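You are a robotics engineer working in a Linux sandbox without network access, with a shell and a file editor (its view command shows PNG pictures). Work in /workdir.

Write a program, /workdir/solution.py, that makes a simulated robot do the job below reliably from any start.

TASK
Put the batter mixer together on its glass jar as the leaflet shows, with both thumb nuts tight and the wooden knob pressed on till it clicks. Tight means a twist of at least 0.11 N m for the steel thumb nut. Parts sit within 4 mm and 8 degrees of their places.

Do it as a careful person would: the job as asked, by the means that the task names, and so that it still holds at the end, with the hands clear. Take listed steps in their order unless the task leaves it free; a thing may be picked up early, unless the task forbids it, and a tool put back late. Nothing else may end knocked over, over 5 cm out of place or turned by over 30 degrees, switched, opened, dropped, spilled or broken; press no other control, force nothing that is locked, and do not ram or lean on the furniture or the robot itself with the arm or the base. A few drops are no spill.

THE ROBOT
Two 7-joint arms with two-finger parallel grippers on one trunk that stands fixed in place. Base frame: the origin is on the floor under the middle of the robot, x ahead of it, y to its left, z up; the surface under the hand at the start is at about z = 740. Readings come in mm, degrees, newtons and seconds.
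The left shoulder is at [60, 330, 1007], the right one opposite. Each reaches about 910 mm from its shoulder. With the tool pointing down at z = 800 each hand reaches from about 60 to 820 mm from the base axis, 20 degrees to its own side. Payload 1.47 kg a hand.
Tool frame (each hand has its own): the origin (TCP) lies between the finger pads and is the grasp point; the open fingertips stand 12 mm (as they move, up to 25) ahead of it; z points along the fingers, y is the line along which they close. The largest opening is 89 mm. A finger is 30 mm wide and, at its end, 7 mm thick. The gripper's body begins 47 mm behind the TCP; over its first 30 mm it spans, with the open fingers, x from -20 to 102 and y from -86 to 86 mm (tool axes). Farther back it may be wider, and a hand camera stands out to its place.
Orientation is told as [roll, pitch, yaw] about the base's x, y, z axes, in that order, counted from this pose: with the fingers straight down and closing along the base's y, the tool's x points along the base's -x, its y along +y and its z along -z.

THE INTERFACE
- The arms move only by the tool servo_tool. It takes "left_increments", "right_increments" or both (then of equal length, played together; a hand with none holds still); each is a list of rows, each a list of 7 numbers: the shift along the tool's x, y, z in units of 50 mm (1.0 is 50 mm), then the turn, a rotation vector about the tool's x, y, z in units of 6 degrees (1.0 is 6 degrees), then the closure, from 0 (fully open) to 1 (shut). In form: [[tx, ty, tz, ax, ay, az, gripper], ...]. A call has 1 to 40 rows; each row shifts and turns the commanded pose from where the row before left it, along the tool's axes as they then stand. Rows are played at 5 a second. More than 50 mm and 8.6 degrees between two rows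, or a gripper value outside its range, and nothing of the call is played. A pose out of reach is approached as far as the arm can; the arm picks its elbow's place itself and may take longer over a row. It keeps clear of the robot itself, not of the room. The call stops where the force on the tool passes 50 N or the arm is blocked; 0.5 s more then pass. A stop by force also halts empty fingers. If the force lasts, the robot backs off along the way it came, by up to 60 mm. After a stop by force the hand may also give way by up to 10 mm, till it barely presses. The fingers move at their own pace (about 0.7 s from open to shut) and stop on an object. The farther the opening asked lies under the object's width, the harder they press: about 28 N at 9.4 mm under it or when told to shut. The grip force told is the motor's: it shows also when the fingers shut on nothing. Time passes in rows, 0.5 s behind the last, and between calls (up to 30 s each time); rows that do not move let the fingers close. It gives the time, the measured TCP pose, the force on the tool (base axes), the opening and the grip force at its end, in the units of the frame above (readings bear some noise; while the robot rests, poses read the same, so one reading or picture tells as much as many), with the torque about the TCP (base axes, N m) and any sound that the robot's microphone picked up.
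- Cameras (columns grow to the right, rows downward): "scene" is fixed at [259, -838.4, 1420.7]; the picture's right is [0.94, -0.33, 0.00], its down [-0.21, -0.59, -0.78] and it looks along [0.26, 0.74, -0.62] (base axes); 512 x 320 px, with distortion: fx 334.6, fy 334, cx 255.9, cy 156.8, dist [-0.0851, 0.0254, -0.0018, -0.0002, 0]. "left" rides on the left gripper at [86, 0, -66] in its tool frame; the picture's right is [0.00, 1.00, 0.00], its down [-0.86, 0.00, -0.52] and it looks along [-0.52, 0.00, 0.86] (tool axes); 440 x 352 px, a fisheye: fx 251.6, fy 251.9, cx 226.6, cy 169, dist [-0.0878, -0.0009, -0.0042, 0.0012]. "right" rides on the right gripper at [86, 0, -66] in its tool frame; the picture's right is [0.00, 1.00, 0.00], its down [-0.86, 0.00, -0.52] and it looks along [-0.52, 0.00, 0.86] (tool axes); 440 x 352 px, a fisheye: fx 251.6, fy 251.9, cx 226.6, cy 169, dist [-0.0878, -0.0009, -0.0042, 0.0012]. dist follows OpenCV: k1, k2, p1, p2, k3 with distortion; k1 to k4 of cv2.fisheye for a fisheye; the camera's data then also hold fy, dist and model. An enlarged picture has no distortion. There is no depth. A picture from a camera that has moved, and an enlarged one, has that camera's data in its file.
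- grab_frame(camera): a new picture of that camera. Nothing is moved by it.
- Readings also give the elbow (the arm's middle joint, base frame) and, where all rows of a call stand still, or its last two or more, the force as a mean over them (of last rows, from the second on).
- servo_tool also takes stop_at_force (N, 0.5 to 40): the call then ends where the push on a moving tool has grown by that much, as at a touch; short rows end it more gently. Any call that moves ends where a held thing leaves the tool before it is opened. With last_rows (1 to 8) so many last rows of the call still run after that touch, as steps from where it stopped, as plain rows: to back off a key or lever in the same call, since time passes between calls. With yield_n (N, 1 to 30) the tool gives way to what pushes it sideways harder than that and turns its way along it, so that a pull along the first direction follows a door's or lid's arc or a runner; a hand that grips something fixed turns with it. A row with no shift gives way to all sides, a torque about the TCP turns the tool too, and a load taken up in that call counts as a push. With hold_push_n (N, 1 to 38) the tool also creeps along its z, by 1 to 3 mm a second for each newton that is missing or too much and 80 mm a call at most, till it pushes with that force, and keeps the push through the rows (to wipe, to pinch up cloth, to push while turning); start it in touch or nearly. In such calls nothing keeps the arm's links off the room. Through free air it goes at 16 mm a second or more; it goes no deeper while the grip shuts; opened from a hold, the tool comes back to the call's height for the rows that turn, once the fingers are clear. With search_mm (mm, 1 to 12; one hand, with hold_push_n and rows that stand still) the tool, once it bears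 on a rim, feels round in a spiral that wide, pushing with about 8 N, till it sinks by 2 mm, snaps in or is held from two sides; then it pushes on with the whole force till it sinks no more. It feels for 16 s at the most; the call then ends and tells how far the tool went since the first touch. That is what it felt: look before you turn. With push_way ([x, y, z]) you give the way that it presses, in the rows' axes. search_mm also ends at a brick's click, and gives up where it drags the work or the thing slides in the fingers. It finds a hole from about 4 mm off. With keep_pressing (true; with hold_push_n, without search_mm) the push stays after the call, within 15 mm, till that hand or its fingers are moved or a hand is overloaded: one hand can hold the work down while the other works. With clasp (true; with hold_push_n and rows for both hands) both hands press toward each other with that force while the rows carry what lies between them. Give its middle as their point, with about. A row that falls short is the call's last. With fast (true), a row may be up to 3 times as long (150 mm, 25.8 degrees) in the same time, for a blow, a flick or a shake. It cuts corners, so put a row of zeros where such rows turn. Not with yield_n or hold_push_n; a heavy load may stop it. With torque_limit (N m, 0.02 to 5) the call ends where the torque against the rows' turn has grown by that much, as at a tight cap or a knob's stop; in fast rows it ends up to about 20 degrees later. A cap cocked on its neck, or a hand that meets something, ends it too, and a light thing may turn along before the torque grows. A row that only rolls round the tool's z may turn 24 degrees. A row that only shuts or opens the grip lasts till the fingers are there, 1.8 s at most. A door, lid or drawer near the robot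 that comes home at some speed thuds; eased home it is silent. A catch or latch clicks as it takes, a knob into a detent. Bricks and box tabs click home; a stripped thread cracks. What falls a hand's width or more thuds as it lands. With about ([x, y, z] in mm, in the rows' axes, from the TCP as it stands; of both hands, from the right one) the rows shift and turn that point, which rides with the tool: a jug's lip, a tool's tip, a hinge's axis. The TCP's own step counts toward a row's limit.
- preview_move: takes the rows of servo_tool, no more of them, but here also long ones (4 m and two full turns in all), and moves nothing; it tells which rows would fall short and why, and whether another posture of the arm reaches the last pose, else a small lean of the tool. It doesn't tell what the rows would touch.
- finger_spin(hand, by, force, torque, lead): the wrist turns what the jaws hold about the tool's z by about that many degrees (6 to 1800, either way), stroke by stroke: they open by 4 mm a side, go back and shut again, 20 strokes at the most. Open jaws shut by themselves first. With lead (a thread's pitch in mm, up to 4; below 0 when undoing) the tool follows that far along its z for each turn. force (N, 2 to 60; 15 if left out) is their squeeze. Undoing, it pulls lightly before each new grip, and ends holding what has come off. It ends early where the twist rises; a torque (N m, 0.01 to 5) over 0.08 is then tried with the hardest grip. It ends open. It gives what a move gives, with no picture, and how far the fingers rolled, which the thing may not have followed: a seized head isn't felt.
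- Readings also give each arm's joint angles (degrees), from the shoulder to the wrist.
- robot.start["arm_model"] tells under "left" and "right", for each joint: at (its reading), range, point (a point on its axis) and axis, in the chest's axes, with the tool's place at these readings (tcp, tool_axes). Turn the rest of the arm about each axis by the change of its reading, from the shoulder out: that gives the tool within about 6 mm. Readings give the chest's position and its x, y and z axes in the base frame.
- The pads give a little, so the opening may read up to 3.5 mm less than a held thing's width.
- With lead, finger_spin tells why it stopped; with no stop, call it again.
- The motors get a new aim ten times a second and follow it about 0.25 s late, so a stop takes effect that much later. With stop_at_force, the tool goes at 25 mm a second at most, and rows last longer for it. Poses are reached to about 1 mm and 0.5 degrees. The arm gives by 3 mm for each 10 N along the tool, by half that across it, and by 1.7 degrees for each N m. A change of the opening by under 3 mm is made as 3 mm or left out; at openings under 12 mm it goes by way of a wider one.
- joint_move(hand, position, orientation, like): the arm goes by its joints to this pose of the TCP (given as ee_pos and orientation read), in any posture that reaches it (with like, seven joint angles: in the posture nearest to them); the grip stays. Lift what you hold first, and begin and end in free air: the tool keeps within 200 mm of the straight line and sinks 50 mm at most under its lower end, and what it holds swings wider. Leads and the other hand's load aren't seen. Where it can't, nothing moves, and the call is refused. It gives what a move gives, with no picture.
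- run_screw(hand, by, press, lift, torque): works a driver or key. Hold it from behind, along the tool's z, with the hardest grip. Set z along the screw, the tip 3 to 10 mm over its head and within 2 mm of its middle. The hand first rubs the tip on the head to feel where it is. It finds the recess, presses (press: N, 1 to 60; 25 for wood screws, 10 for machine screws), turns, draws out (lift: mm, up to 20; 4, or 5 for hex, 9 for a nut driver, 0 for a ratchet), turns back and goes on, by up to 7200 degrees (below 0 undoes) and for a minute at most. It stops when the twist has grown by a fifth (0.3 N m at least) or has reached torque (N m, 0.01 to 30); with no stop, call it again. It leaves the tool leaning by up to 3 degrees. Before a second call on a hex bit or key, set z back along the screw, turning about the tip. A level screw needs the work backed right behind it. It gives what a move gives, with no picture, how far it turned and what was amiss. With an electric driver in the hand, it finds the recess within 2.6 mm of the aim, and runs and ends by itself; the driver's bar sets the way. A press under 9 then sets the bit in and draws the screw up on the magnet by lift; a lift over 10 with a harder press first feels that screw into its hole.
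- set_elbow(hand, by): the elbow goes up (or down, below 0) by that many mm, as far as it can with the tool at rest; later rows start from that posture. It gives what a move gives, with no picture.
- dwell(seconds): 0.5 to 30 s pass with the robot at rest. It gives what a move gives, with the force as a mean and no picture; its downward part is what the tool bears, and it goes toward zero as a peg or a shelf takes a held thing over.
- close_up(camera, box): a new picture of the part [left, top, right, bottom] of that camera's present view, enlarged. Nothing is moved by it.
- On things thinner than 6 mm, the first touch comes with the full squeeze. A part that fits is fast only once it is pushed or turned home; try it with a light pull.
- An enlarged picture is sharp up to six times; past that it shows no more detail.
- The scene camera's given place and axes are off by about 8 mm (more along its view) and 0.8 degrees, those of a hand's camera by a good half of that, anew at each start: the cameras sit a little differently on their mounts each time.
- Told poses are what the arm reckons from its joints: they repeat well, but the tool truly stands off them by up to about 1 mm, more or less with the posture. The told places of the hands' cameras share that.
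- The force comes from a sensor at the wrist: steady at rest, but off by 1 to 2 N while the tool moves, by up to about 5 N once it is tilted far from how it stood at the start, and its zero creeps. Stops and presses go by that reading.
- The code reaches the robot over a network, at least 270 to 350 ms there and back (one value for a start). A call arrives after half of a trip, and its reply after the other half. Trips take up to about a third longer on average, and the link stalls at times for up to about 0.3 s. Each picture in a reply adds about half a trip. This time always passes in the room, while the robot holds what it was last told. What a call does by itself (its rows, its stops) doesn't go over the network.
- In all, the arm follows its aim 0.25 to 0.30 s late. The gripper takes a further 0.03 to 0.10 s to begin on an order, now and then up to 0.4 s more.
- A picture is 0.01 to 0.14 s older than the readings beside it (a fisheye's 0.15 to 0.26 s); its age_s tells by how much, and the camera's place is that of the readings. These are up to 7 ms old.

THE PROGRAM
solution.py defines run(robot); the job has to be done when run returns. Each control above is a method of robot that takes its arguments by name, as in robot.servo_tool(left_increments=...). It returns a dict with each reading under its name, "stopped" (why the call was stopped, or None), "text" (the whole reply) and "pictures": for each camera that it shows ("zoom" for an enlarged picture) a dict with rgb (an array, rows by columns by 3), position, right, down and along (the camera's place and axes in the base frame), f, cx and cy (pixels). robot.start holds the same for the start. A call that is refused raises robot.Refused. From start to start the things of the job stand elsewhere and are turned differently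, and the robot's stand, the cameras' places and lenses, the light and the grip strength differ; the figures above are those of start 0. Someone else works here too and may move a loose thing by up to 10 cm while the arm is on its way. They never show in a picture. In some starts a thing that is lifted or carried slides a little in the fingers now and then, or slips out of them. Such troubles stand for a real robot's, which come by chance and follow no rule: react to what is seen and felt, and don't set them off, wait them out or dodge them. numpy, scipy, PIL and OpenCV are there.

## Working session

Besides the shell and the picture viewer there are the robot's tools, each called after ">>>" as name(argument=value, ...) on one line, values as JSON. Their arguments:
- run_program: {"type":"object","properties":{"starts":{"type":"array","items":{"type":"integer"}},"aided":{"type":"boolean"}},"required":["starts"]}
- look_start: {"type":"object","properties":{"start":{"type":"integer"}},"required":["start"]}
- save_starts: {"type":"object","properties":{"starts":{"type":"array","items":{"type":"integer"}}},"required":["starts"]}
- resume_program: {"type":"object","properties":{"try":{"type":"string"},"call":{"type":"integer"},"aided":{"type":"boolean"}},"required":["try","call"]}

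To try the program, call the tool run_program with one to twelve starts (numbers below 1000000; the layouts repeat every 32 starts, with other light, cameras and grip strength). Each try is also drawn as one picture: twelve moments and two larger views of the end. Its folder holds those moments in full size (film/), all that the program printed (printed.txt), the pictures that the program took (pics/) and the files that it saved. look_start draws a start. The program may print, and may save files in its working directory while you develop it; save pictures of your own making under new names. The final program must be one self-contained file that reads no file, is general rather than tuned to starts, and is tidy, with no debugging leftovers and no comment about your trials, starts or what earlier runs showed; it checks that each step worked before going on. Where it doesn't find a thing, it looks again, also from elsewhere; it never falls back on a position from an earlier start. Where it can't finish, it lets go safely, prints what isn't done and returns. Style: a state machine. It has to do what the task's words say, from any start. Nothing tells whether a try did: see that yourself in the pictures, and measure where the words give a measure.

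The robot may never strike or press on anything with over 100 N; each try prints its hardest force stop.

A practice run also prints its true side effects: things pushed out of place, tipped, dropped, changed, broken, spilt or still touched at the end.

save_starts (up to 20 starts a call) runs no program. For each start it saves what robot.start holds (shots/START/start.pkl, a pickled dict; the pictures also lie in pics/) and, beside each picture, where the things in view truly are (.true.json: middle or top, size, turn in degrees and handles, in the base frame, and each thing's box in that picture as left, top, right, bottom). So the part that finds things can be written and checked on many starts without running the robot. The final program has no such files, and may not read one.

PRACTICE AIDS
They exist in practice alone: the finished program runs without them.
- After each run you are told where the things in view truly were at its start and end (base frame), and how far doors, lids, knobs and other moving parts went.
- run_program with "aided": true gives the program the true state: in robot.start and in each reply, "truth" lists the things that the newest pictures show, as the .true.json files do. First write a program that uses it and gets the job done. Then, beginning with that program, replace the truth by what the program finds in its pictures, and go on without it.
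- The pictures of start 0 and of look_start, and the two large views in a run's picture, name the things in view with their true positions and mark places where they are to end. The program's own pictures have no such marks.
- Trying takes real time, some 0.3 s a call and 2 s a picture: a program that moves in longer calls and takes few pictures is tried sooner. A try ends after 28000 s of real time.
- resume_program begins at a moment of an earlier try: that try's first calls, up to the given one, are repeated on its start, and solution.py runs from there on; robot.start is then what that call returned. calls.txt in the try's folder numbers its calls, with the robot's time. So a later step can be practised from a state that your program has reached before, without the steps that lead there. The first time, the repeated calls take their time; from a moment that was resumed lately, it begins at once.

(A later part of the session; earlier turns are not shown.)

```bash
cd /workdir; cat src/25_parts.py src/43_world.py
```

```text
# ---------------------------------------------------------------- the kit (mm)
# Each part has its origin in the middle of its underside and z along the way it goes on.
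# The jar and the plate share their x and y: the bridge runs along x, the beaters stand at -y.

SHAFTS = ((-26, -16), (26, -16))
POSTS = ((-50, 9), (50, 9))
AXLE = (0, 9)
JAR_HEIGHT, SOCKET_TOP, SOCKET_FLOOR = 110, 24, 8
PLATE_TOP, SPACER_TOP, AXLE_TOP, STUD_TOP = 6, 19, 28, 40
BRIDGE_THICK, NUT_THICK, GEAR_THICK = 8, 14, 12
HUB_TOP, RED_TOP = 38, 54
CRANK_ARM, CRANK_THICK, CRANK_PIN_TOP = 23, 14, 30
BEATER_LENGTH, KNOB_HEIGHT, NUT_WIDTH, NUT_COLLAR, THREAD_PITCH = 126, 36, 26.1, 4, 1.0
BRASS_TEETH, BRASS_PHASE, RED_TEETH, RED_PHASE = 14, 7.7, 28, 3.8
BOARD_THICK, BOARD_HALF = 12, np.array([170, 430])
LEAFLET_WIDTH, LEAFLET_HEIGHT, LEAFLET_LEAN = 420, 297, 27


def jar_shape():
    shape = Shape(2.5)
    for at in SHAFTS:
        shape.round([(8, 6), (8, SOCKET_TOP)], at, caps=(False, True)).hole(ring(5.2, SOCKET_TOP, at, 20))
    for radius, z in ((60.9, JAR_HEIGHT), (55.8, JAR_HEIGHT), (61.7, 7.5)):
        shape.hole(ring(radius, z, n=64))
    return shape


def beater_shape():
    shape = Shape(2).round([(1, 0), (2.9, 2), (2.9, 18)], n=12, caps=(True, False))
    shape.round([(4.4, 18), (4.4, 107.2)], n=12)
    shape.solid([square(5.9, 107.2), square(5.9, 121.3), square(2.4, BEATER_LENGTH)], caps=(False, True))
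    loop = np.array([[3.8, 0, 21.5], [14, 0, 23.6], [18.6, 0, 27], [20.1, 0, 31.7], [20.1, 0, 59.2], [3.8, 0, 80]])
    for quarter in range(4):
        shape.wire(loop @ turn(Z, 90 * quarter).T, 1.35)
    return shape


def bridge_outline(z):
    return slot(-48.8, 48.8, 14, z)


def plate_shape(bridged=False):
    shape = Shape(2.5).solid([ring(63, 0), ring(63, PLATE_TOP)], True)
    if bridged:
        shape.solid([bridge_outline(SPACER_TOP + z) + [*AXLE, 0] for z in (0, BRIDGE_THICK)], True)
    for at in SHAFTS:
        shape.hole(ring(4.8, PLATE_TOP, at, 20))
    for at in POSTS:
        shape.round([(7, PLATE_TOP), (7, SPACER_TOP)], at, 20, (False, True))
        shape.round([(3, SPACER_TOP), (3, STUD_TOP - 1.5), (2, STUD_TOP)], at, 12, (False, True))
    return shape.round([(5, PLATE_TOP), (5, AXLE_TOP - 1.5), (3.5, AXLE_TOP)], AXLE, 16, (False, True))


def brass_shape():
    shape = Shape(1.2).solid([teeth(BRASS_TEETH, 10.5, 12.7, 2.7, 1.2, z, BRASS_PHASE) for z in (0, GEAR_THICK)], True)
    return shape.hole(square(6.8, GEAR_THICK)).hole(square(6.8, 0), -Z)


def red_shape():
    shape = Shape(1.8).solid([teeth(RED_TEETH, 22.6, 24.7, 3.1, 1.3, z, RED_PHASE) for z in (0, GEAR_THICK)], True)
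    shape.round([(9, GEAR_THICK), (9, HUB_TOP - 1.2), (8, HUB_TOP)], n=32, caps=(False, True))
    return shape.solid([square(10, HUB_TOP), square(10, RED_TOP - 3), square(7, RED_TOP)], caps=(False, True))


def bridge_shape():
    shape = Shape(2).solid([bridge_outline(z) for z in (0, BRIDGE_THICK)], True)
    for x, _ in POSTS:
        shape.hole(ring(3.55, BRIDGE_THICK, (x, 0), 16))
    return shape.hole(ring(9.6, BRIDGE_THICK, n=32))


def nut_shape():
    shape = Shape(1.2).solid([ring(13.5, z, n=12) for z in (NUT_COLLAR, NUT_THICK)])
    shape.round([(7, 0), (7, NUT_COLLAR)], caps=(True, False))
    return shape.hole(ring(3.83, NUT_THICK, n=12)).hole(ring(3.83, 0, n=12), -Z)


def crank_shape():
    shape = Shape(1.5).solid([slot(-23.9, 23.9, 11, z) for z in (0, CRANK_THICK)], True)
    shape.hole(square(10.25, CRANK_THICK, (-CRANK_ARM, 0)))
    return shape.round([(3, CRANK_THICK), (3, CRANK_PIN_TOP - 1.2), (2, CRANK_PIN_TOP)], (CRANK_ARM, 0), 16, (False, True))


def knob_shape():
    return Shape(1.5).round([(9, 0), (9, 17), (12.5, 21), (12.5, 31), (8, KNOB_HEIGHT)], n=32)


def stand_shape():
    return Shape(1.5).round([(12, 0), (12, 16)], n=32).hole(ring(4.6, 16, n=16))


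def rails_shape():
    """The two rails on which the bridge is laid out, in the bridge's frame."""
    shape = Shape(2)
    for x in (-28, 28):
        shape.solid([square(1, z) * [5, 36, 1] + [x, 0, 0] for z in (-8, 0)])
    return shape


def drum(radius):
    """A gear's wheel without its teeth."""
    return Shape(1.5).round([(radius, 0), (radius, GEAR_THICK)], n=32)


def attitudes(tilts, bearings, spins=(0,)):
    """Rotations that tip z by each tilt towards each of so many bearings, after each spin about z."""
    return [turn(Z, 360 * i / bearings) @ turn(Y, tilt) @ turn(Z, spin)
            for tilt in tilts for i in range(bearings if tilt % 180 else 1) for spin in spins]


class Kind:
    """What is known of one kind of part.

    core: height of its middle on its own axis. lies: the ways in which it is looked for.
    plain: its shape as seen from afar. phases, spins: turns about its axis for a first and a last fit.
    bulk: points that its edges leave out. clear: the agreement with a picture from which it counts as seen.
    """

    def __init__(self, name, shape, colour, core, lies, plain=None, phases=(0,), spins=(0,), bulk=(), clear=0.42):
        self.name, self.shape, self.colour, self.lies = name, shape, colour, lies
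        self.plain, self.phases, self.spins, self.clear = plain or shape, phases, spins, clear
        self.core = np.array([0.0, 0.0, core])
        points = np.vstack([shape.edges[:, 0], *bulk])
        self.cloud = points[np.unique(np.round(points / 2.5), axis=0, return_index=True)[1]]
        self.radius = float(np.linalg.norm(self.cloud - self.core, axis=1).max())


@functools.cache
def kit():
    level = attitudes([0], 1, range(0, 360, 6))
    any_side = attitudes([0, 180], 1) + attitudes([20, 160], 8) + attitudes([40, 60, 80, 100, 120, 140], 18)
    one_side = attitudes([0], 1) + attitudes([20], 8) + attitudes([40, 60, 85], 18)
    brass_pitch, red_pitch = 360 / BRASS_TEETH, 360 / RED_TEETH
    kinds = [
        Kind("jar", jar_shape(), "green", 12, level, clear=0.3,
             bulk=[ring(61, z, n=64) for z in range(0, JAR_HEIGHT, 8)]),
        Kind("plate", plate_shape(), "grey", 6, level,
             bulk=[ring(r, PLATE_TOP, n=r) for r in range(8, 60, 8)] + [ring(55, -5.5)]),
        Kind("red gear", red_shape(), "red", 9, one_side, drum(23.7).round([(9, GEAR_THICK), (9, HUB_TOP)]),
             np.arange(3) * red_pitch / 3, np.arange(7) * red_pitch),
        Kind("bridge", bridge_shape(), "green", 4, level[:30]),
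        Kind("crank", crank_shape(), "green", 9,
             [turn(Z, yaw) @ turn(Y, tilt) for yaw in range(0, 360, 10) for tilt in (0, 22, -22)]),
        Kind("brass gear", brass_shape(), "yellow", 6, one_side, drum(12),
             np.arange(4) * brass_pitch / 4, np.arange(7) * brass_pitch),
        Kind("beater", beater_shape(), "grey", 63, attitudes([92, 106], 72, (0, 45)), spins=range(0, 90, 15), clear=0.34),
        Kind("thumb nut", nut_shape(), "grey", 8, any_side, spins=range(0, 30, 6)),
        Kind("knob", knob_shape(), "wood", 20,
             attitudes([0, 180], 1) + attitudes([25], 8) + attitudes([50, 80, 110], 24)),
        Kind("stand", stand_shape(), "wood", 12, level[:1]),
        Kind("rails", rails_shape(), None, -4, ()),
        Kind("bridged plate", plate_shape(True), None, 6, level),
    ]
    return {kind.name: kind for kind in kinds}


# ---------------------------------------------------------------- what stands where

TABLE_HEIGHT, SURVEY_DOUBT = 740.0, 6.0
TRUNK = balls([-150, 0, 700], [-150, 0, 1500], 120, 10)


class Trouble(Exception):
    """A step did not work out as planned."""


class Lost(Trouble):
    """Something is not where it was thought to be."""


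class Blocked(Trouble):
    """A hand finds no way to a pose."""


class Thing:
    """A part at a pose, which may be off by `doubt` mm."""

    def __init__(self, kind, T, doubt=0.0):
        self.kind, self.T, self.doubt = kind, T, doubt

    @property
    def core(self):
        return apply(self.T, self.kind.core)

    @property
    def cloud(self):
        return apply(self.T, self.kind.cloud)


class World:
    def __init__(self):
        self.table, self.board, self.sheet = TABLE_HEIGHT, None, np.zeros((0, 3))
        self.loose, self.built, self.arms, self.bumps = [], {}, [], []

    def inside_board(self, points):
        """How far inside the board's outline some points lie."""
        local = (points[..., :2] - self.board[:2, 3]) @ self.board[:2, :2]
        return (BOARD_HALF - np.abs(local)).min(-1)

    def support(self, points, margin=0.0):
        """Height of the board or the table under some points."""
        if self.board is None:
            return self.table + BOARD_THICK
        return self.table + BOARD_THICK * (self.inside_board(points) > -margin)

    def headroom(self, points):
        """Height of some points over the board or the table."""
        return points[..., 2] - self.support(points, 3.0)

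    def resting(self, kind, xy, R):
        """Pose of a part that rests with its core over xy."""
        T = pose([*xy, 0] - R @ kind.core, R)
        return shifted(T, Z * (self.support(np.array(xy)) - apply(T, kind.cloud)[:, 2].min()))

    def may_roll_off(self, thing):
        """Whether a thing is a knob that lies tipped over between the board and the table's near edge."""
        near = (thing.core - self.board[:3, 3]) @ self.board[:3, 0] < 5 - BOARD_HALF[0]
        return thing.kind.name == "knob" and near and 20 < angle(thing.T[:3, 2], Z) < 160

    def set_leaflet(self, T):
        if T is not None:
            ups, alongs = np.linspace(0, LEAFLET_HEIGHT, 34), np.linspace(-0.5, 0.5, 48) * LEAFLET_WIDTH
            self.sheet = apply(T, [[up, along, 0] for up in ups for along in alongs])

    def things(self):
        return self.loose + list(self.built.values())

    def top(self):
        """Height of the tallest thing, the leaflet aside."""
        return max([thing.cloud[:, 2].max() for thing in self.things()], default=self.table + 200)

    def free_spots(self, radius, count):
        """Places on the board with room for a part, well within reach of both arms."""
        grid = np.array(list(itertools.product(*[np.arange(-half, half, 10.0) for half in BOARD_HALF], [0])))
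        spots = apply(self.board, grid)[:, :2]
        taken = np.vstack([self.sheet] + [thing.cloud for thing in self.things()])
        room = np.minimum(cKDTree(taken[:, :2]).query(spots)[0], self.inside_board(spots) + 20) - radius
        reach = np.array([np.linalg.norm(spots - arm.chain.shoulder[:2], axis=1) for arm in self.arms])
        cost = np.maximum(65 - room, 0) / 10 + np.maximum(reach.max(0) - 560, 0) / 25 + 99 * (room < 18)
        found = []
        for _ in range(count):
            found.append((cost.min(), spots[cost.argmin()]))
            cost[np.linalg.norm(spots - found[-1][1], axis=1) < 70] = 999
        return found


class Obstacles:
    """What one arm has to keep clear of just now; with no arm named, what stays when the other one is away."""

    def __init__(self, world, arm, without=None):
        self.world = world
        groups = [(world.sheet, 7.0)] + [(points, 1.0) for points in world.bumps]
        groups += [(thing.cloud, thing.doubt) for thing in world.things() if thing is not without]
        self.robot = np.vstack([TRUNK] + [other.chain.column for other in world.arms])
        for other in world.arms:
            if arm is not None and other is not arm:
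                groups += [(apply(other.tool, hand(other.gap).points), 5.0), (other.load(other.tool), 1.0)]
                self.robot = np.vstack([self.robot, *other.chain.links(other.joints)])
        self.points = np.vstack([points for points, _ in groups])
        self.doubt = np.concatenate([np.full(len(points), doubt) for points, doubt in groups])
        self.tree = cKDTree(self.points)

    def from_hand(self, T, gap):
        """Least distance between the hand and the things; up to 30 mm."""
        local = apply(inv(T), self.points)
        near = (np.abs(local - [29, 0, -122]) < [120, 120, 180]).all(1)
        return float((hand(gap).distance(local[near]) - self.doubt[near]).min(initial=30))

    def under_hand(self, T, gap):
        return float(self.world.headroom(apply(T, hand(gap).points)).min())

    def from_points(self, points):
        """Least distance between some points and the things; up to 100 mm."""
        distance, index = self.tree.query(points, distance_upper_bound=100)
        near = np.isfinite(distance)
        return float((distance[near] - self.doubt[index[near]]).min(initial=100))
```

```bash
cd /workdir; cat src/30_vision.py
```

```text
# ---------------------------------------------------------------- vision

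STRAY = 0.25


def camera_pose(picture):
    R = np.column_stack([picture["right"], picture["down"], picture["along"]])
    return pose(picture["position"], frame(R[:, 2], R[:, 0]))


def lens_project(lens, q):
    """Pixels of points, given in the camera's frame, through a picture's lens."""
    x, y = q[..., 0] / q[..., 2], q[..., 1] / q[..., 2]
    if lens.get("model") == "fisheye":
        r = np.hypot(x, y) + 1e-9
        t = np.arctan(r)
        scale = t * (1 + sum(k * t ** (2 * i + 2) for i, k in enumerate(lens["dist"]))) / r
        x, y = x * scale, y * scale
    return np.stack([lens["cx"] + lens["f"] * x, lens["cy"] + lens.get("fy", lens["f"]) * y], axis=-1)


def sample(image, pixels):
    pixels = np.asarray(pixels, np.float32)
    return cv2.remap(image, pixels[..., 0], pixels[..., 1], cv2.INTER_LINEAR, borderMode=cv2.BORDER_REPLICATE)


def tones(rgb):
    """Brightness, red against green and yellow against blue, on a scale that shadows only shift."""
    log = np.log(cv2.GaussianBlur(rgb.astype(np.float32), (0, 0), 0.9) + 20)
    return log @ np.float32([[0.33, 0.9, 0.5], [0.33, -0.9, 0.5], [0.33, 0, -1]])


def slopes(tone):
    dx, dy = cv2.Sobel(tone, cv2.CV_32F, 1, 0, scale=0.125), cv2.Sobel(tone, cv2.CV_32F, 0, 1, scale=0.125)
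    return dx, dy, float(np.median(np.sqrt((dx ** 2 + dy ** 2).sum(2))))


def edge_maps(tone, spread):
    """For each of eight directions, from 0 to 1, whether an edge lies across it within `spread` pixels."""
    dx, dy, grain = slopes(tone)
    total = (dx ** 2 + dy ** 2).sum(2) + 1e-12
    disc = cv2.getStructuringElement(cv2.MORPH_ELLIPSE, (2 * spread + 1,) * 2)
    maps = []
    for a in np.arange(8, dtype=np.float32) * np.float32(np.pi / 8):
        across = ((dx * np.cos(a) + dy * np.sin(a)) ** 2).sum(2)
        strength = across / (across + min(0.008 + 2.5 * grain, 0.035) ** 2) * (across / total) ** 3
        maps.append(cv2.GaussianBlur(cv2.dilate(strength, disc), (0, 0), 0.4 + 0.5 * spread))
    return np.array(maps)


def stencil(pixels, normals, count):
    """(direction, row, column) of some edge points, picked so that no one direction outweighs the rest."""
    ways = np.round(np.arctan2(normals[:, 1], normals[:, 0]) / (np.pi / 8)).astype(int) % 8
    share = np.cumsum(np.bincount(ways, minlength=8)[ways] ** -0.5)
    picked = np.searchsorted(share, (np.arange(count) + 0.5) / count * share[-1])
    return np.column_stack([ways[picked], np.round(pixels[picked, ::-1]).astype(int)])


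def slide(maps, points, height, width):
    """Mean of the maps under a stencil, for each shift of it over a window."""
    total = np.zeros((height, width), np.uint16)
    for layer, row, column in points:
        total += maps[layer, row:row + height, column:column + width]
    return total / np.float32(255 * len(points))


class View:
    """An enlarged picture with the place of its camera, and the things that are in the way."""

    def __init__(self, picture, name, told, correction, screens=()):
        self.name, self.rgb = name, picture["rgb"]
        self.lens = {key: picture[key] for key in ("f", "cx", "cy")}
        self.told, self.screens = told, list(screens)
        self.camera = self.told @ correction
        self.tone = tones(self.rgb)
        self.dx, self.dy, self.grain = slopes(self.tone)

    @property
    def eye(self):
        return self.camera[:3, 3]

    def project(self, points):
        return lens_project(self.lens, apply(inv(self.camera), points))

    def ray(self, pixel):
        pixel = np.asarray(pixel, float)
        flat = (pixel - [self.lens["cx"], self.lens["cy"]]) / self.lens["f"]
        return unit(np.concatenate([flat, np.ones(flat.shape[:-1] + (1,))], axis=-1) @ self.camera[:3, :3].T)

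    def on_level(self, pixel, z):
        ray = self.ray(pixel)
        return self.eye + ray * (z - self.eye[2]) / ray[..., 2:]

    def scale(self, point):
        """Pixels per millimetre at a point."""
        return self.lens["f"] / apply(inv(self.camera), point)[2]

    def inside(self, pixels, margin=3):
        return ((pixels > margin) & (pixels < np.array(self.rgb.shape[1::-1]) - 1 - margin)).all(-1)

    def visible(self, shape, T):
        """Edge points of a shape at T that this view shows: places, pixels and normals in the picture."""
        eye = apply(inv(T), self.eye)
        edges = shape.edges[shape.outline(eye)]
        edges = edges[~shape.hides(eye, edges[:, 0])]
        points = apply(T, edges[:, 0])
        keep = self.inside(self.project(points))
        for screen, at in self.screens:
            keep &= ~screen.hides(apply(inv(at), self.eye), apply(inv(at), points))
        points, along = points[keep], edges[keep, 1] @ T[:3, :3].T
        pixels = self.project(points)
        tangents = unit(self.project(points + 0.1 * along) - pixels)
        return points, pixels, tangents[:, ::-1] * [1, -1]

    def edge_profile(self, pixels, normals, reach):
        """Strength of the picture's edges across each normal, at whole pixels from -reach to reach."""
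        steps = np.arange(-reach, reach + 1)[None, :, None]
        at = pixels[:, None] + steps * normals[:, None]
        side = normals[:, None, ::-1] * [1.2, -1.2]
        dx = (sample(self.dx, at - side) + sample(self.dx, at + side)) / 2
        dy = (sample(self.dy, at - side) + sample(self.dy, at + side)) / 2
        nx, ny = normals[:, 0, None, None], normals[:, 1, None, None]
        across, along = ((dx * nx + dy * ny) ** 2).sum(2), ((dy * nx - dx * ny) ** 2).sum(2)
        return np.sqrt(across) * (across / (across + along + 1e-12)) ** 2

    def match(self, pixels, normals, reach):
        """Offset along each normal to the likeliest edge within reach, and the trust in it."""
        steps = int(np.ceil(reach)) + 2
        profile = self.edge_profile(pixels, normals, steps)
        left, middle, right = profile[:, :-2], profile[:, 1:-1], profile[:, 2:]
        offsets = np.arange(1 - steps, steps) + 0.5 * (right - left) / np.maximum(2 * middle - left - right, 1e-9)
        trust = middle ** 2 / (middle ** 2 + (0.008 + 2.5 * self.grain) ** 2) * (middle > left) * (middle >= right)
        best = (trust * np.sqrt(middle) * np.exp(-(np.minimum(np.abs(offsets), 99) / reach) ** 2)).argmax(1)
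        rows = np.arange(len(best))
        return np.clip(offsets[rows, best], -steps, steps), trust[rows, best]


def twist(step, about):
    """Small motion from (shift, turn in radians) about a point."""
    R = cv2.Rodrigues(np.array(step[3:], float))[0]
    return pose(about + step[:3] - R @ about, R)


def edge_terms(view, shape, T, reach):
    """Misfit in mm of the visible edge points, their weights, the points and the misfit's direction."""
    points, pixels, normals = view.visible(shape, T)
    if len(points) < 4:
        return np.zeros(0), np.zeros(0), np.zeros((0, 3)), np.zeros((0, 3))
    scale, firm = view.scale(T[:3, 3]), 0.3 / max(0.15, reach / 2) ** 2
    reach = max(reach * scale, 1.6)
    offsets, trust = view.match(pixels, normals, reach)
    local = apply(inv(view.camera), points)
    slope = np.column_stack([normals, -(normals * local[:, :2]).sum(1) / local[:, 2]])
    slope = slope * (view.lens["f"] / local[:, 2:] / scale) @ view.camera[:3, :3].T
    return offsets / scale, firm * trust / (1 + (offsets / (0.5 * reach)) ** 2) ** 2, points, slope


def agreement(views, shape, T, strays=None):
    """Share of the visible edge points that lie on an edge of the pictures."""
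    hits = []
    for i, view in enumerate(views):
        _, pixels, normals = view.visible(shape, T if strays is None else shifted(T, strays[i]))
        if len(pixels):
            offsets, trust = view.match(pixels, normals, 2.5)
            hits.append(trust * np.exp(-(offsets / max(1.2, 0.25 * view.scale(T[:3, 3]))) ** 2))
    hits = np.concatenate(hits or [[]])
    return float(hits.sum() / (len(hits) + 10))


class Prior:
    """What is known of a pose T beforehand: six spreads, in mm and degrees, along and about the axes of `about`."""

    def __init__(self, T, spread, about=None):
        self.T, self.spread, self.about = T, np.array(spread, float), T if about is None else about

    def terms(self, T):
        """Firmness of the prior, and the motion about its point that would bring T onto it."""
        axes, point, move = np.kron(np.eye(2), self.about[:3, :3]), self.about[:3, 3], self.T @ inv(T)
        firm = axes @ np.diag(np.r_[self.spread[:3], np.radians(self.spread[3:])] ** -2.0) @ axes.T
        return firm, np.r_[apply(move, point) - point, np.radians(rotvec(move[:3, :3]))]


def refine(views, shape, T, reaches, prior=None):
    """(agreement, pose) at which a shape lies on the edges of the views; each camera's place may stray a little."""
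    strays = np.zeros((len(views), 3))
    steady = (STRAY if len(views) > 1 else 0.01) ** -2
    for reach in reaches:
        pivot = apply(T, shape.middle) if prior is None else prior.about[:3, 3]
        H = np.diag([0.3 / reach ** 2] * 3 + [60 / reach ** 2] * 3 + [steady] * strays.size)
        g = np.r_[np.zeros(6), -steady * strays.ravel()]
        for i, view in enumerate(views):
            misfit, weight, points, slope = edge_terms(view, shape, shifted(T, strays[i]), reach)
            J = np.zeros((len(misfit), len(g)))
            J[:, :6], J[:, 6 + 3 * i:9 + 3 * i] = np.hstack([slope, np.cross(points - pivot, slope)]), slope
            H, g = H + J.T @ (J * weight[:, None]), g + J.T @ (weight * misfit)
        if prior is not None:
            firm, off = prior.terms(T)
            H[:6, :6] += firm
            g[:6] += firm @ off
        step = np.linalg.solve(H, g)
        T, strays = twist(step[:6], pivot) @ T, strays + step[6:].reshape(-1, 3)
    return agreement(views, shape, T, strays), T


def sweep(views, shape, core, rotations, centre, span, keep, axes=np.eye(3)):
    """The best few of the poses with these rotations whose core lies within span of centre, along three axes."""
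    pitch = max(0.7, float(np.prod(span) / 700) ** (1 / 3))
    grid = list(itertools.product(*[np.arange(-(s // pitch), s // pitch + 1) * pitch for s in span])) @ axes.T
    sheets = []
    for view in views:
        zoom = min(1.0, 1.5 / pitch / view.scale(centre))
        tone = cv2.resize(view.tone, None, fx=zoom, fy=zoom, interpolation=cv2.INTER_AREA)
        moves = np.round((view.project(centre + grid) - view.project(centre)) * zoom).astype(int)
        pad = int(np.abs(moves).max()) + 1
        maps = np.pad(edge_maps(tone, 1), ((0, 0), (pad, pad + 1), (pad, pad + 1)), constant_values=0.1)
        sheets.append((view, zoom, pad, (maps * 255).astype(np.uint8), moves + pad))
    found = []
    for R in rotations:
        T, score = pose(centre - R @ core, R), np.zeros(len(grid))
        for view, zoom, pad, maps, moves in sheets:
            _, pixels, normals = view.visible(shape, T)
            if len(pixels) > 10:
                fit = slide(maps, stencil((pixels + 0.5) * zoom - 0.5, normals, 80), 2 * pad + 1, 2 * pad + 1)
                score += fit[moves[:, 1], moves[:, 0]]
        found.append((score.max(), shifted(T, grid[score.argmax()])))
    return [T for _, T in sorted(found, key=lambda f: -f[0])[:keep]]


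def best_fit(views, shape, starts, reaches, prior=None):
    """(agreement, pose) of the best of the fits from several starts."""
    return max((refine(views, shape, T, reaches, prior) for T in starts), key=first)


def best_spin(views, kind, T):
    """Fit from a pose that is right but for the turn about the part's axis."""
    turned = [T @ pose(R=turn(Z, spin)) for spin in kind.spins]
    turned.sort(key=lambda S: -agreement(views, kind.shape, S))
    return best_fit(views, kind.shape, turned[:4], (0.8, 0.6, 0.5, 0.4, 0.3))


def track(views, kind, prior, reach=2.0, turns=(np.eye(3),)):
    """(agreement, pose) of a part that is within `reach` of where it is expected, after one of some turns."""
    starts = [prior.T @ pose(R=R) for R in turns]
    return best_fit(views, kind.shape, starts, np.geomspace(reach, 0.35, 7), prior)


def seek(views, kind, prior, turns, span=(3, 3, 4)):
    """As track, for a part that may be farther off."""
    starts = sweep(views, kind.shape, kind.core, [prior.T[:3, :3] @ R for R in turns], apply(prior.T, kind.core), span, 4)
    return best_fit(views, kind.shape, [prior.T, *starts], np.geomspace(1.5, 0.35, 8), prior)


def recognise(views, kind, centre, span):
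    """(agreement, pose) of a part that lies anyhow near a place."""
    rotations = [R @ turn(Z, phase) for R in kind.lies for phase in kind.phases]
    starts = sweep(views, kind.shape, kind.core, rotations, centre, span, 8)
    fits = [refine(views, kind.shape, T, (3, 2, 2, 1.5, 1, 1, 0.7)) for T in starts]
    fits.sort(key=lambda fit: -fit[0])
    return max((best_spin(views, kind, T) for _, T in fits[:2]), key=first)


def recognise_level(view, kind, centre):
    """As recognise, for a part that lies level, seen by a camera whose distance from it is not known well."""
    places = [centre + depth * unit(centre - view.eye) for depth in range(-28, 15, 7)]
    starts = [T for place in places for T in sweep([view], kind.shape, kind.core, kind.lies, place, (18, 18, 0), 2)]
    return max((track([view], kind, Prior(T, (20, 20, 20, 0.4, 0.4, 20)), 3) for T in starts), key=first)


def identify(views, kind, centre, span=(14, 14, 16)):
    """As recognise, but one of the board's wooden stands does not pass for the knob."""
    score, T = recognise(views, kind, centre, span)
    if kind.name == "knob":
        score -= 2 * max(0, recognise(views, kit()["stand"], centre, span)[0] - score)
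    return score, T


def track_held(view, kind, expected, pads):
    """(agreement, pose) of a part in the jaws, where it may have slid along the pads or swung about them."""
    score, T = track([view], kind, Prior(expected, (0.5, 0.15, 0.4, 0.15, 1, 1), pads))
    swings = [turn(pads[:3, 1], swing) @ expected[:3, :3] for swing in range(-40, 41, 4)]
    pivot = apply(inv(expected), pads[:3, 3])
    starts = [S for depth in (0, 6, 12)
              for S in sweep([view], kind.shape, pivot, swings, apply(pads, [0, 0, depth]), (12, 0, 5), 2, pads[:3, :3])]
    slid = max((track([view], kind, Prior(S, (3, 0.15, 3, 0.15, 4, 1), pads), 3) for S in [T, *starts]), key=first)
    return slid if slid[0] > 1.2 * score else (score, T)


def bend(joints, turns):
    """How the hand moves when an arm's joints, given as points and axes, turn by small angles in radians."""
    points, axes = joints
    return twist(np.r_[turns @ np.cross(points, axes), turns @ axes], np.zeros(3))


def calibrate(kind, sightings):
    """Corrections for a camera's place on its mount and for the zeros of its arm's joints, and a thing's pose.

    sightings: for many views of that thing, the view, the arm's joints and the pose that the thing seems to have.
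    Also gives how far the worst view then still strays.
    """
    T, correction, zeros, size = sightings[0][2], np.eye(4), np.zeros(7), 19 + 3 * len(sightings)
    firm = np.r_[[1e-3] * 3, [1] * 3, [4.0 ** -2] * 3, [0.008 ** -2] * 3, [0.0035 ** -2] * 7, [STRAY ** -2] * (size - 19)]
    strays = np.array([apply(T, kind.core) - apply(seen, kind.core) for _, _, seen in sightings])
    for reach in (2, 2, 1.5, 1, 0.7, 0.5, 0.5, 0.4):
        H = np.diag(firm)
        g = -firm * np.r_[np.zeros(6), correction[:3, 3], np.radians(rotvec(correction[:3, :3])), zeros, strays.ravel()]
        for i, (view, joints, _) in enumerate(sightings):
            view.camera = shifted(bend(joints, zeros) @ view.told @ correction, strays[i])
            misfit, weight, points, slope = edge_terms(view, kind.shape, T, reach)
            R, J = view.camera[:3, :3], np.zeros((len(misfit), size))
            J[:, :6] = np.hstack([slope, np.cross(points - T[:3, 3], slope)])
            J[:, 6:12] = -np.hstack([slope @ R, np.cross(points - view.eye, slope) @ R])
            J[:, 12:19] = -np.column_stack([np.cross(points - point, slope) @ axis for point, axis in zip(*joints)])
            J[:, 19 + 3 * i:22 + 3 * i] = -slope
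            H, g = H + J.T @ (J * weight[:, None]), g + J.T @ (weight * misfit)
        step = np.linalg.solve(H, g)
        T, correction = twist(step[:6], T[:3, 3]) @ T, correction @ twist(step[6:12], np.zeros(3))
        zeros, strays = zeros + step[12:19], strays + step[19:].reshape(-1, 3)
    return correction, zeros, T, float(np.abs(strays).max())
```

```bash
cd /workdir; cat src/35_survey.py; cat src/60_grasp.py
```

```text
# ---------------------------------------------------------------- the table from above

MAP_CORNER, MAP_SIZE, MAP_PAD = np.array([110.0, -660.0]), (800, 1320), 80
TILE_HALF = 160


def ramp(value, low, high):
    return np.clip((value - low) / (high - low), 0, 1)


def colour_evidence(colour, tone, wood):
    """From 0 to 1, how well each pixel has that colour, judged against the wood's."""
    red, yellow = tone[..., 1] - wood[1], tone[..., 2] - wood[2]
    not_green = ramp(red, -0.45, -0.3)
    if colour == "red":
        return ramp(red - 0.3 * np.maximum(yellow, 0), 0.12, 0.35)
    if colour == "green":
        return ramp(-red, 0.25, 0.45)
    if colour == "yellow":
        return ramp(yellow - 1.2 * red, 0.12, 0.4) * not_green
    if colour == "grey":
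        return ramp(-yellow, 0.06, 0.22) * not_green * ramp(-red, -0.1, 0)
    return ramp(yellow, -0.25, -0.1) * ramp(-np.abs(red), -0.25, -0.15) * ramp(-yellow, -0.6, -0.4)


def map_xy():
    """The xy of the map's cells. It has a cell a millimetre, rows along x."""
    return np.moveaxis(np.mgrid[:MAP_SIZE[0], :MAP_SIZE[1]], 0, -1) + MAP_CORNER


def footprint(points, margin):
    """The map's cells that lie under some points, or within a margin of them."""
    hull = cv2.convexHull(np.round(points[:, :2] - MAP_CORNER).astype(np.int32)[:, ::-1].copy())
    cells = cv2.fillConvexPoly(np.zeros(MAP_SIZE, np.uint8), hull, 1)
    return cv2.polylines(cells, [hull], True, 1, 2 * margin) > 0


@functools.cache
def top_stencils(kind):
    """For each way that a part may lie: its edge points from above, points inside it and points round it."""
    stencils = []
    for R in kind.lies:
        shape, T = kind.plain, pose(-R @ kind.core, R)
        eye = apply(inv(T), [0.01, 0.02, 400])
        edges = shape.edges[shape.outline(eye)]
        edges = edges[~shape.hides(eye, edges[:, 0])]
        points, along = apply(T, edges[:, 0]), edges[:, 1] @ R.T
        low = np.abs(points[:, 2]) < 24
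        parts = [stencil(points[low][:, [1, 0]] + MAP_PAD, along[low][:, :2] * [1, -1], 60)]
        body = np.zeros((2 * MAP_PAD, 2 * MAP_PAD), np.uint8)
        for corners in np.round(apply(T, shape.triangles)[..., [1, 0]] + MAP_PAD).astype(np.int32):
            cv2.fillConvexPoly(body, corners, 1)
        depth, away = cv2.distanceTransform(body, cv2.DIST_L2, 3), cv2.distanceTransform(1 - body, cv2.DIST_L2, 3)
        for layer, cells, count in ((8, depth > 2, 20), (9, (away > 7) & (away < 9), 10)):
            cells = np.argwhere(cells)
            cells = cells[np.linspace(0, len(cells) - 1, count).astype(int)]
            parts.append(np.column_stack([np.full(count, layer), cells]))
        stencils.append(parts)
    return stencils


class Survey:
    """Pictures of the table, each of the tile round an (x, y), and where in them things seem to lie."""

    def __init__(self, views, table):
        self.views, self.table = views, table
        self.level = table + 22
        self.wood = {name: np.median([np.median(view.tone[::8, ::8], axis=(0, 1))
                                      for view in views.values() if view.name == name], axis=0)
                     for name in {view.name for view in views.values()}}

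    def flats(self, z):
        """For each tile: its view, its slice of the map, its tones at that height and which of them it shows."""
        for tile, view in self.views.items():
            low = np.maximum(np.array(tile) - TILE_HALF - MAP_CORNER, 0).astype(int)
            high = np.minimum(np.array(tile) + TILE_HALF - MAP_CORNER, MAP_SIZE).astype(int)
            part = np.s_[low[0]:high[0], low[1]:high[1]]
            xy = np.moveaxis(np.mgrid[part], 0, -1) + MAP_CORNER
            pixels = view.project(np.dstack([xy, np.full(xy.shape[:2], z)]))
            yield view, part, sample(view.tone, pixels), view.inside(pixels, 1)

    def colour_map(self, colour, z):
        evidence = np.zeros(MAP_SIZE, np.float32)
        for view, part, tone, seen in self.flats(z):
            evidence[part] = np.maximum(evidence[part], colour_evidence(colour, tone, self.wood[view.name]) * seen)
        return evidence

    def edge_map(self, z, spread):
        edges = np.zeros((8, *MAP_SIZE), np.float32)
        for _, part, tone, seen in self.flats(z):
            edges[(slice(None), *part)] = np.maximum(edges[(slice(None), *part)], edge_maps(tone, spread) * seen)
        return edges

    def edges(self):
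        return self.edge_map(self.level, 1)

    def spots(self, kind, allowed):
        """The places where a kind of part may lie, as (score, xy, rotation), the likeliest first."""
        colour = self.colour_map(kind.colour, self.level)
        maps = np.concatenate([self.edges, [cv2.dilate(colour, np.ones((3, 3))), 1 - colour * (kind.colour != "wood")]])
        maps = np.pad((maps * 255).astype(np.uint8), ((0, 0), (MAP_PAD, MAP_PAD), (MAP_PAD, MAP_PAD)))
        left, top, width, height = cv2.boundingRect(allowed.astype(np.uint8))
        best, which = np.zeros((height, width), np.float32), np.zeros((height, width), int)
        for i, parts in enumerate(top_stencils(kind)):
            edge, inside, around = (slide(maps[:, top:, left:], points, height, width) for points in parts)
            score = edge * (0.3 + 0.7 * inside) * (0.6 + 0.4 * around)
            which[score > best] = i
            best = np.maximum(best, score)
        best *= allowed[top:top + height, left:left + width]
        while best.max() > 0:
            row, column = np.unravel_index(best.argmax(), best.shape)
            yield float(best[row, column]), MAP_CORNER + [top + row, left + column], kind.lies[which[row, column]]
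            cv2.circle(best, (int(column), int(row)), int(max(20, 0.55 * kind.radius)), 0, -1)

    def examine(self, kind, spot):
        """A spot of a small part, judged again by fitting the part's shape to it."""
        score, xy, _ = spot
        view = self.views[min(self.views, key=lambda tile: np.abs(xy - tile).max())]
        fit, T = identify([view], kind, np.array([*xy, self.level]), (12, 12, 0))
        return 0.3 * score + 0.7 * fit, apply(T, kind.core)[:2], T[:3, :3]

    def board(self, jar):
        """Pose of the top of the board on which the jar stands."""
        top = self.table + BOARD_THICK
        shape, reach = Shape(8).hole(square(2, 0) * [*BOARD_HALF, 1]), 140
        pad = int(norm(BOARD_HALF)) + reach
        maps = np.pad((self.edge_map(top, 3) * 255).astype(np.uint8), ((0, 0), (pad, pad), (pad, pad)))
        found = []
        for yaw in np.arange(-15, 15.1, 0.5):
            R = turn(Z, yaw)
            cells = (shape.edges[:, 0] @ R.T)[:, :2] + jar[:2] - MAP_CORNER + pad - reach
            points = stencil(cells[:, ::-1], (shape.edges[:, 1] @ R.T)[:, :2] * [1, -1], 250)
            score = cv2.GaussianBlur(slide(maps, points, 2 * reach, 2 * reach), (0, 0), 2)
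            shift = np.array(np.unravel_index(score.argmax(), score.shape)) - reach
            found.append((score.max(), pose([*(jar[:2] + shift), top], R)))
        T = max(found, key=first)[1]
        return refine(list(self.views.values()), shape, T, (4, 3, 2, 1.5), Prior(T, [5, 5, 0.1, 0.01, 0.01, 1]))[1]

    def leaflet(self, board):
        """Pose of the leaflet behind the board, from the middle of its lower edge with x up the sheet, or None."""
        paling = np.zeros(MAP_SIZE, np.float32)
        for _, part, tone, seen in self.flats(self.table):
            step = cv2.filter2D(tone[..., 2], -1, np.array([[1, 1, 1, 1, 0, -1, -1, -1, -1]]).T / 4)
            paling[part] = np.maximum(paling[part], ramp(step, 0.03, 0.25) * seen)
        paling *= (map_xy() - board[:2, 3]) @ board[:2, 0] > BOARD_HALF[0] + 5
        maps, found = np.pad((paling * 255).astype(np.uint8), LEAFLET_WIDTH)[None], []
        for yaw in np.arange(-21, 21.1, 0.75):
            cells = np.round(LEAFLET_WIDTH * (1 + np.outer(np.linspace(-0.5, 0.5, 70), heading(yaw + 90)[:2]))).astype(int)
            score = cv2.GaussianBlur(slide(maps, [(0, *cell) for cell in cells], *MAP_SIZE), (0, 0), 1.5)
            xy = MAP_CORNER + np.unravel_index(score.argmax(), score.shape)
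            found.append((score.max(), pose([*xy, self.table], turn(Z, yaw) @ turn(Y, LEAFLET_LEAN - 90))))
        score, T = max(found, key=first)
        if score < 0.15:
            return None
        shape = Shape(6).hole((square(1, 0) + [0.5, 0, 0]) * [LEAFLET_HEIGHT, LEAFLET_WIDTH, 1])
        return refine(list(self.views.values()), shape, T, (8, 6, 4, 3, 2), Prior(T, [1, 10, 2, 0.5, 0.3, 0.5]))[1]


# ---------------------------------------------------------------- grasps

SPARE, TIGHT_SPARE, RELEASE_SPARE, APPROACH = 5.5, 2.5, 3.5, 45


class Grasp:
    """The tool's pose T on a part that is `width` wide there. With `fits` the fingers end over its seat."""

    def __init__(self, T, width, cost, fits):
        self.T, self.width, self.cost, self.fits = T, width, cost, fits


class Hold:
    """A place where the jaws can take a part across its axis, between two heights.

    widths: the part's width for each bearing of the tool. floor: how low the fingers may reach.
    proud: how far before the axis the pads meet it. deepest: how far past that the fingertips may reach.
    weakness: what it counts against the hold that it is not a firm one.
    """

    def __init__(self, widths, low, high, floor, pitches, at=(0, 0), offsets=(-12, -6, 0, 6, 12),
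                 proud=0, deepest=18, weakness=0):
        line = np.linspace(-0.5, 0.5, 21) * (high - low)
        self.grasps, groups = [], []
        for group, (pitch, offset, side) in enumerate(itertools.product(pitches, offsets, widths)):
            R = downward(side, pitch)
            middle = [*at, (low + high) / 2] - proud * np.sign(pitch) * heading(side)
            for bite in range(-3, deepest + 1):
                covered = (np.abs(line * R[2, 0] - offset) < PAD_HALF - 2) & (bite - line * R[2, 2] > 0.7)
                overlap = covered.mean() * (high - low)
                if overlap > 4:
                    tip = middle + R @ [offset, 0, bite]
                    cost = 5 * max(0, 1 - overlap / min(high - low, 16)) + 0.12 * (18 - bite) + 0.06 * abs(offset)
                    self.grasps.append(Grasp(pose(tip - R[:, 2] * tip_length(widths[side]), R), widths[side],
                                             cost + weakness, tip[2] - PAD_HALF * abs(R[2, 0]) >= floor))
                    groups.append(group)
        self.groups = np.array(groups)
        self.costs = np.array([grasp.cost for grasp in self.grasps])
        self.fits = np.array([grasp.fits for grasp in self.grasps])
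        self.poses = np.array([grasp.T for grasp in self.grasps])
        self.corners = np.array([apply(grasp.T, [[x, y * (grasp.width / 2 + out), tip_length(grasp.width)]
                                                 for x in (-PAD_HALF, PAD_HALF) for y in (-1, 1) for out in (0, SPARE + 7)])
                                 for grasp in self.grasps])

    def usable(self, T, world, fitting):
        """The deepest grasp of each group that comes from above and keeps the fingertips off the table."""
        up = T[2, :3] @ self.poses[:, :3, :3]
        good = (up[:, 2] < -0.52) & (np.abs(up[:, 1]) < 0.42) & (self.fits | (not fitting))
        good &= world.headroom(apply(T, self.corners)).min(1) > 1.6
        order = np.flatnonzero(good)[np.argsort(self.costs[good])]
        return [self.grasps[i] for i in order[np.unique(self.groups[order], return_index=True)[1]]]


STEEP, LEVEL, ANY_WAY = range(-30, 31, 15), (*range(-120, -59, 15), *range(60, 121, 15)), range(-135, 136, 15)


def around(width, count, phase=0.0):
    return {phase + 360 * i / count: width for i in range(count)}


@functools.cache
def shaft_hold():
    """The square end of its shaft, by which a beater is stood in its socket."""
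    return Hold(around(6, 4), 108, 122, 106.5, STEEP, offsets=(-6, 0, 6))


@functools.cache
def holds(name):
    """The holds by which a kind of part is picked up.

    A beater is taken across its cage, by the upper two wires or by one; by its shaft only to lay it elsewhere.
    """
    if name == "beater":
        return [Hold(around(43.2, 4), 32, 58, 0, LEVEL),
                Hold(around(31.3, 4, 45), 32, 58, 0, LEVEL, proud=14.2),
                Hold(around(31.3, 4, 45), 32, 58, 0, LEVEL, proud=14.2, deepest=9),
                Hold(around(2.7, 4), 32, 58, 0, (-105, -90, -75, 75, 90, 105), offsets=(-6, 0, 6),
                     proud=20.1, deepest=9, weakness=1.5),
                Hold(around(8.8, 12), 85, 107, np.inf, LEVEL, offsets=(0,), weakness=5)]
    return [Hold(*{
        "plate": (around(10, 24), 8, 26, 8, STEEP, AXLE),
        "brass gear": (around(24.8, BRASS_TEETH, BRASS_PHASE + 90 + 180 / BRASS_TEETH), 0, GEAR_THICK, 1.8, ANY_WAY),
        "red gear": (around(18, 24), 14, 36, 18, range(-90, 91, 15)),
        "bridge": (around(28, 2), 0, BRIDGE_THICK, 1.5, STEEP),
        "thumb nut": (around(NUT_WIDTH, 12, 15), NUT_COLLAR, NUT_THICK, 2, ANY_WAY),
        "crank": (around(22, 2), 0, CRANK_THICK, 1.8, range(-45, 46, 15), (-8, 0)),
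        "knob": (around(25, 24), 21, 31, 4, ANY_WAY),
    }[name])]


def tilt_cost(T):
    return (angle(T[:3, 2], -Z) / 28) ** 2


def cramp_cost(room):
    return 0.5 * max(0, 7 - room) + 2 * max(0, 2 - room)


def passes(grip, width, grasp):
    """(cost, grasp) for each quarter turn of a grasp on a beater's shaft that keeps clear of the hand that holds it."""
    turned = [pose(R=turn(Z, quarter)) @ grasp.T for quarter in QUARTERS]
    rooms = [hand(width + 20).distance(apply(grip @ T, hand(24).points)).min() for T in turned]
    return [(max(0, 30 - room) / 6, Grasp(T, grasp.width, 0, True)) for room, T in zip(rooms, turned) if room > 6]


def plan_pick(world, arms, thing, onward, fitting):
    """The best (cost, arm, grasp, gap) for picking a part up, or None. onward(arm, grasp) is the cost of what follows."""
    obstacles, options, found = Obstacles(world, None, thing), [], []
    for grasp in (grasp for hold in holds(thing.kind.name) for grasp in hold.usable(thing.T, world, fitting)):
        T = thing.T @ grasp.T
        if max(arm.chain.slack(T) for arm in arms) < LEAST_SLACK:
            continue
        for spare, cost in ((SPARE, 0), (TIGHT_SPARE, 2)):
            gap = grasp.width + 2 * spare
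            way = [shifted(T, -share * APPROACH * along) for along in (T[:3, 2], -Z) for share in (0.5, 1)]
            room = min(obstacles.from_hand(S, gap) for S in (T, *way))
            free = obstacles.under_hand(T, gap) > 1.2 and hand(gap).distance(apply(inv(grasp.T), thing.kind.cloud)).min() > 1.5
            if room > 0.3 and free:
                options.append((cost + grasp.cost + tilt_cost(T) + 8 * T[2, 1] ** 2 + cramp_cost(room), grasp, gap))
            if room > 3:
                break
    for cost, grasp, gap in sorted(options, key=first):
        if len(found) >= 16 or found and cost > min(plan[0] for plan in found):
            break
        T = thing.T @ grasp.T
        for arm in arms:
            if arm.chain.slack(T) >= LEAST_SLACK:
                total = cost + onward(arm, grasp) + 0.5 * arm.dice.random()
                total += arm.effort(obstacles, T) if total < np.inf else 0
                if total < np.inf and arm.posture(T @ pose([0, 0, -APPROACH])) is not None:
                    found.append((total, arm, grasp, gap))
    return min(found, key=first, default=None)


def best_landing(arm, obstacles, options, width, rise):
    """The best (cost, pose) among some for the tool to set a part down at; (inf, None) if none will do."""
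    gap, best, tried = max(width + 2 * RELEASE_SPARE, 15), (np.inf, None), 0
    options = [(cost + tilt_cost(T), T) for cost, T in options if T[2, 2] < -0.52 and arm.chain.slack(T) >= LEAST_SLACK]
    for cost, T in sorted(options, key=first):
        if cost > best[0] or tried >= 12:
            break
        room = min(obstacles.from_hand(S, gap) for S in (T, shifted(T, Z * rise / 2), T @ pose([0, 0, -20])))
        if room > 0.7 and arm.posture(shifted(T, Z * rise)) is not None:
            tried += 1
            best = min(best, (cost + cramp_cost(room) + arm.effort(obstacles, T), T), key=first)
    return best


def rest_options(world, spots, kind, grip, width):
    """(cost, pose) of the tool for laying a part down so that it is easier to take again."""
    upright = 180 - np.degrees(np.arctan2(grip[0, 2], grip[2, 2]))
    tilts = {"beater": {98: 0, 70: 6, 50: 12}, "knob": {0: 0, 80: 3}}.get(kind.name, {0: 0, 30: 3, 90: 12})
    options = []
    for (cost, spot), side, tilt, sign in itertools.product(spots, range(0, 360, 30), tilts, (-1, 1)):
        lean = wrap(upright + sign * tilt)
        if abs(lean) < 58 and (tilt or sign > 0):
            rest = world.resting(kind, spot, downward(side, lean) @ grip[:3, :3])
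            T = rest @ inv(grip)
            drop = max(0, 1.5 - world.headroom(apply(T, hand(width + 2 * RELEASE_SPARE).points)).min())
            facing = angle(rest[:3, 2] * [1, 1, 0], -X) / 30 * (tilt >= 80 and kind.name != "beater")
            if drop < 10:
                options.append((cost + tilts[tilt] + 0.5 * drop + facing, shifted(T, Z * drop)))
    return options
```

```bash
cd /workdir; cat dev/l.sh; for r in 039_start24 039_start3 039_start4 039_start30 039_start0 039_start1 039_start2; do echo "=== $r"; grep -n '!!' runs/$r/log.txt | cut -c1-200; done
```

```text
#!/bin/bash
# dev/l.sh RUN [tail lines]
d=/workdir/runs/$1; [ -d $d ] || d=$(ls -d /workdir/runs/$1* | tail -1)
grep -v -E "joint_move.*stop=None|calibrate [lr]|stop_at_force.*stop=None ..$" $d/log.txt | sed -E "s/stopped in row ([0-9]+) \((left|right) hand\): the force on the tool changed by as much as was asked.*/touch row \1/; s/servo_tool //; s/'stop_at_force'/saf/; s/ +/ /g; s/\[ /[/g" | cut -c1-${3:-210} | tail -${2:-60}
=== 039_start24
78:!!  ['pick', 'check_grip'] the beater does not sit in the jaws as it should
84:!!  ['park', 'lay_down', 'go', 'go'] the left hand did not get where it was sent
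90:!!  ['park', 'lay_down', 'go', 'go'] the left hand did not get where it was sent
96:!!  ['park', 'lay_down', 'go', 'go'] the left hand did not get where it was sent
102:!!  ['park', 'lay_down', 'go', 'go'] the left hand did not get where it was sent
108:!!  ['park', 'lay_down', 'go', 'go'] the left hand did not get where it was sent
115:!!  ['park', 'lay_down', 'go', 'go'] the left hand did not get where it was sent
121:!!  ['park', 'lay_down', 'go', 'go', '<genexpr>', '<genexpr>', 'leg', 'line', 'line', 'call'] the beater slipped out of the fingers
174:!!  ['fit', 'check_grip'] the plate does not sit in the jaws as it should
212:!!  ['fit'] the plate does not go on
219:!!  ['fit', 'check_grip'] the plate does not sit in the jaws as it should
=== 039_start3
62:!!  ['hand_over', 'take'] the beater has been moved
70:!!  ['hand_over', 'take'] the beater has been moved
78:!!  ['hand_over', 'go', 'go', '<genexpr>', '<genexpr>', 'leg', 'line', 'line', 'call'] the beater slipped out of the fingers
=== 039_start4
139:!!  ['pick', 'line', 'line', 'call'] the brass gear slipped out of the fingers
156:!!  ['pick', 'line', 'line', 'call'] the brass gear slipped out of the fingers
170:!!  ['pick', 'line', 'line', 'call'] the brass gear slipped out of the fingers
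218:!!  ['pick', 'take'] the brass gear has been moved
287:!!  ['fit', 'inspect', 'tour', 'go', 'go', '<genexpr>', '<genexpr>', 'leg', 'line', 'line', 'call'] the bridge slipped out of the fingers
296:!!  ['find', 'refute'] the bridge is not where it seemed to be
=== 039_start30
=== 039_start0
=== 039_start1
=== 039_start2
```

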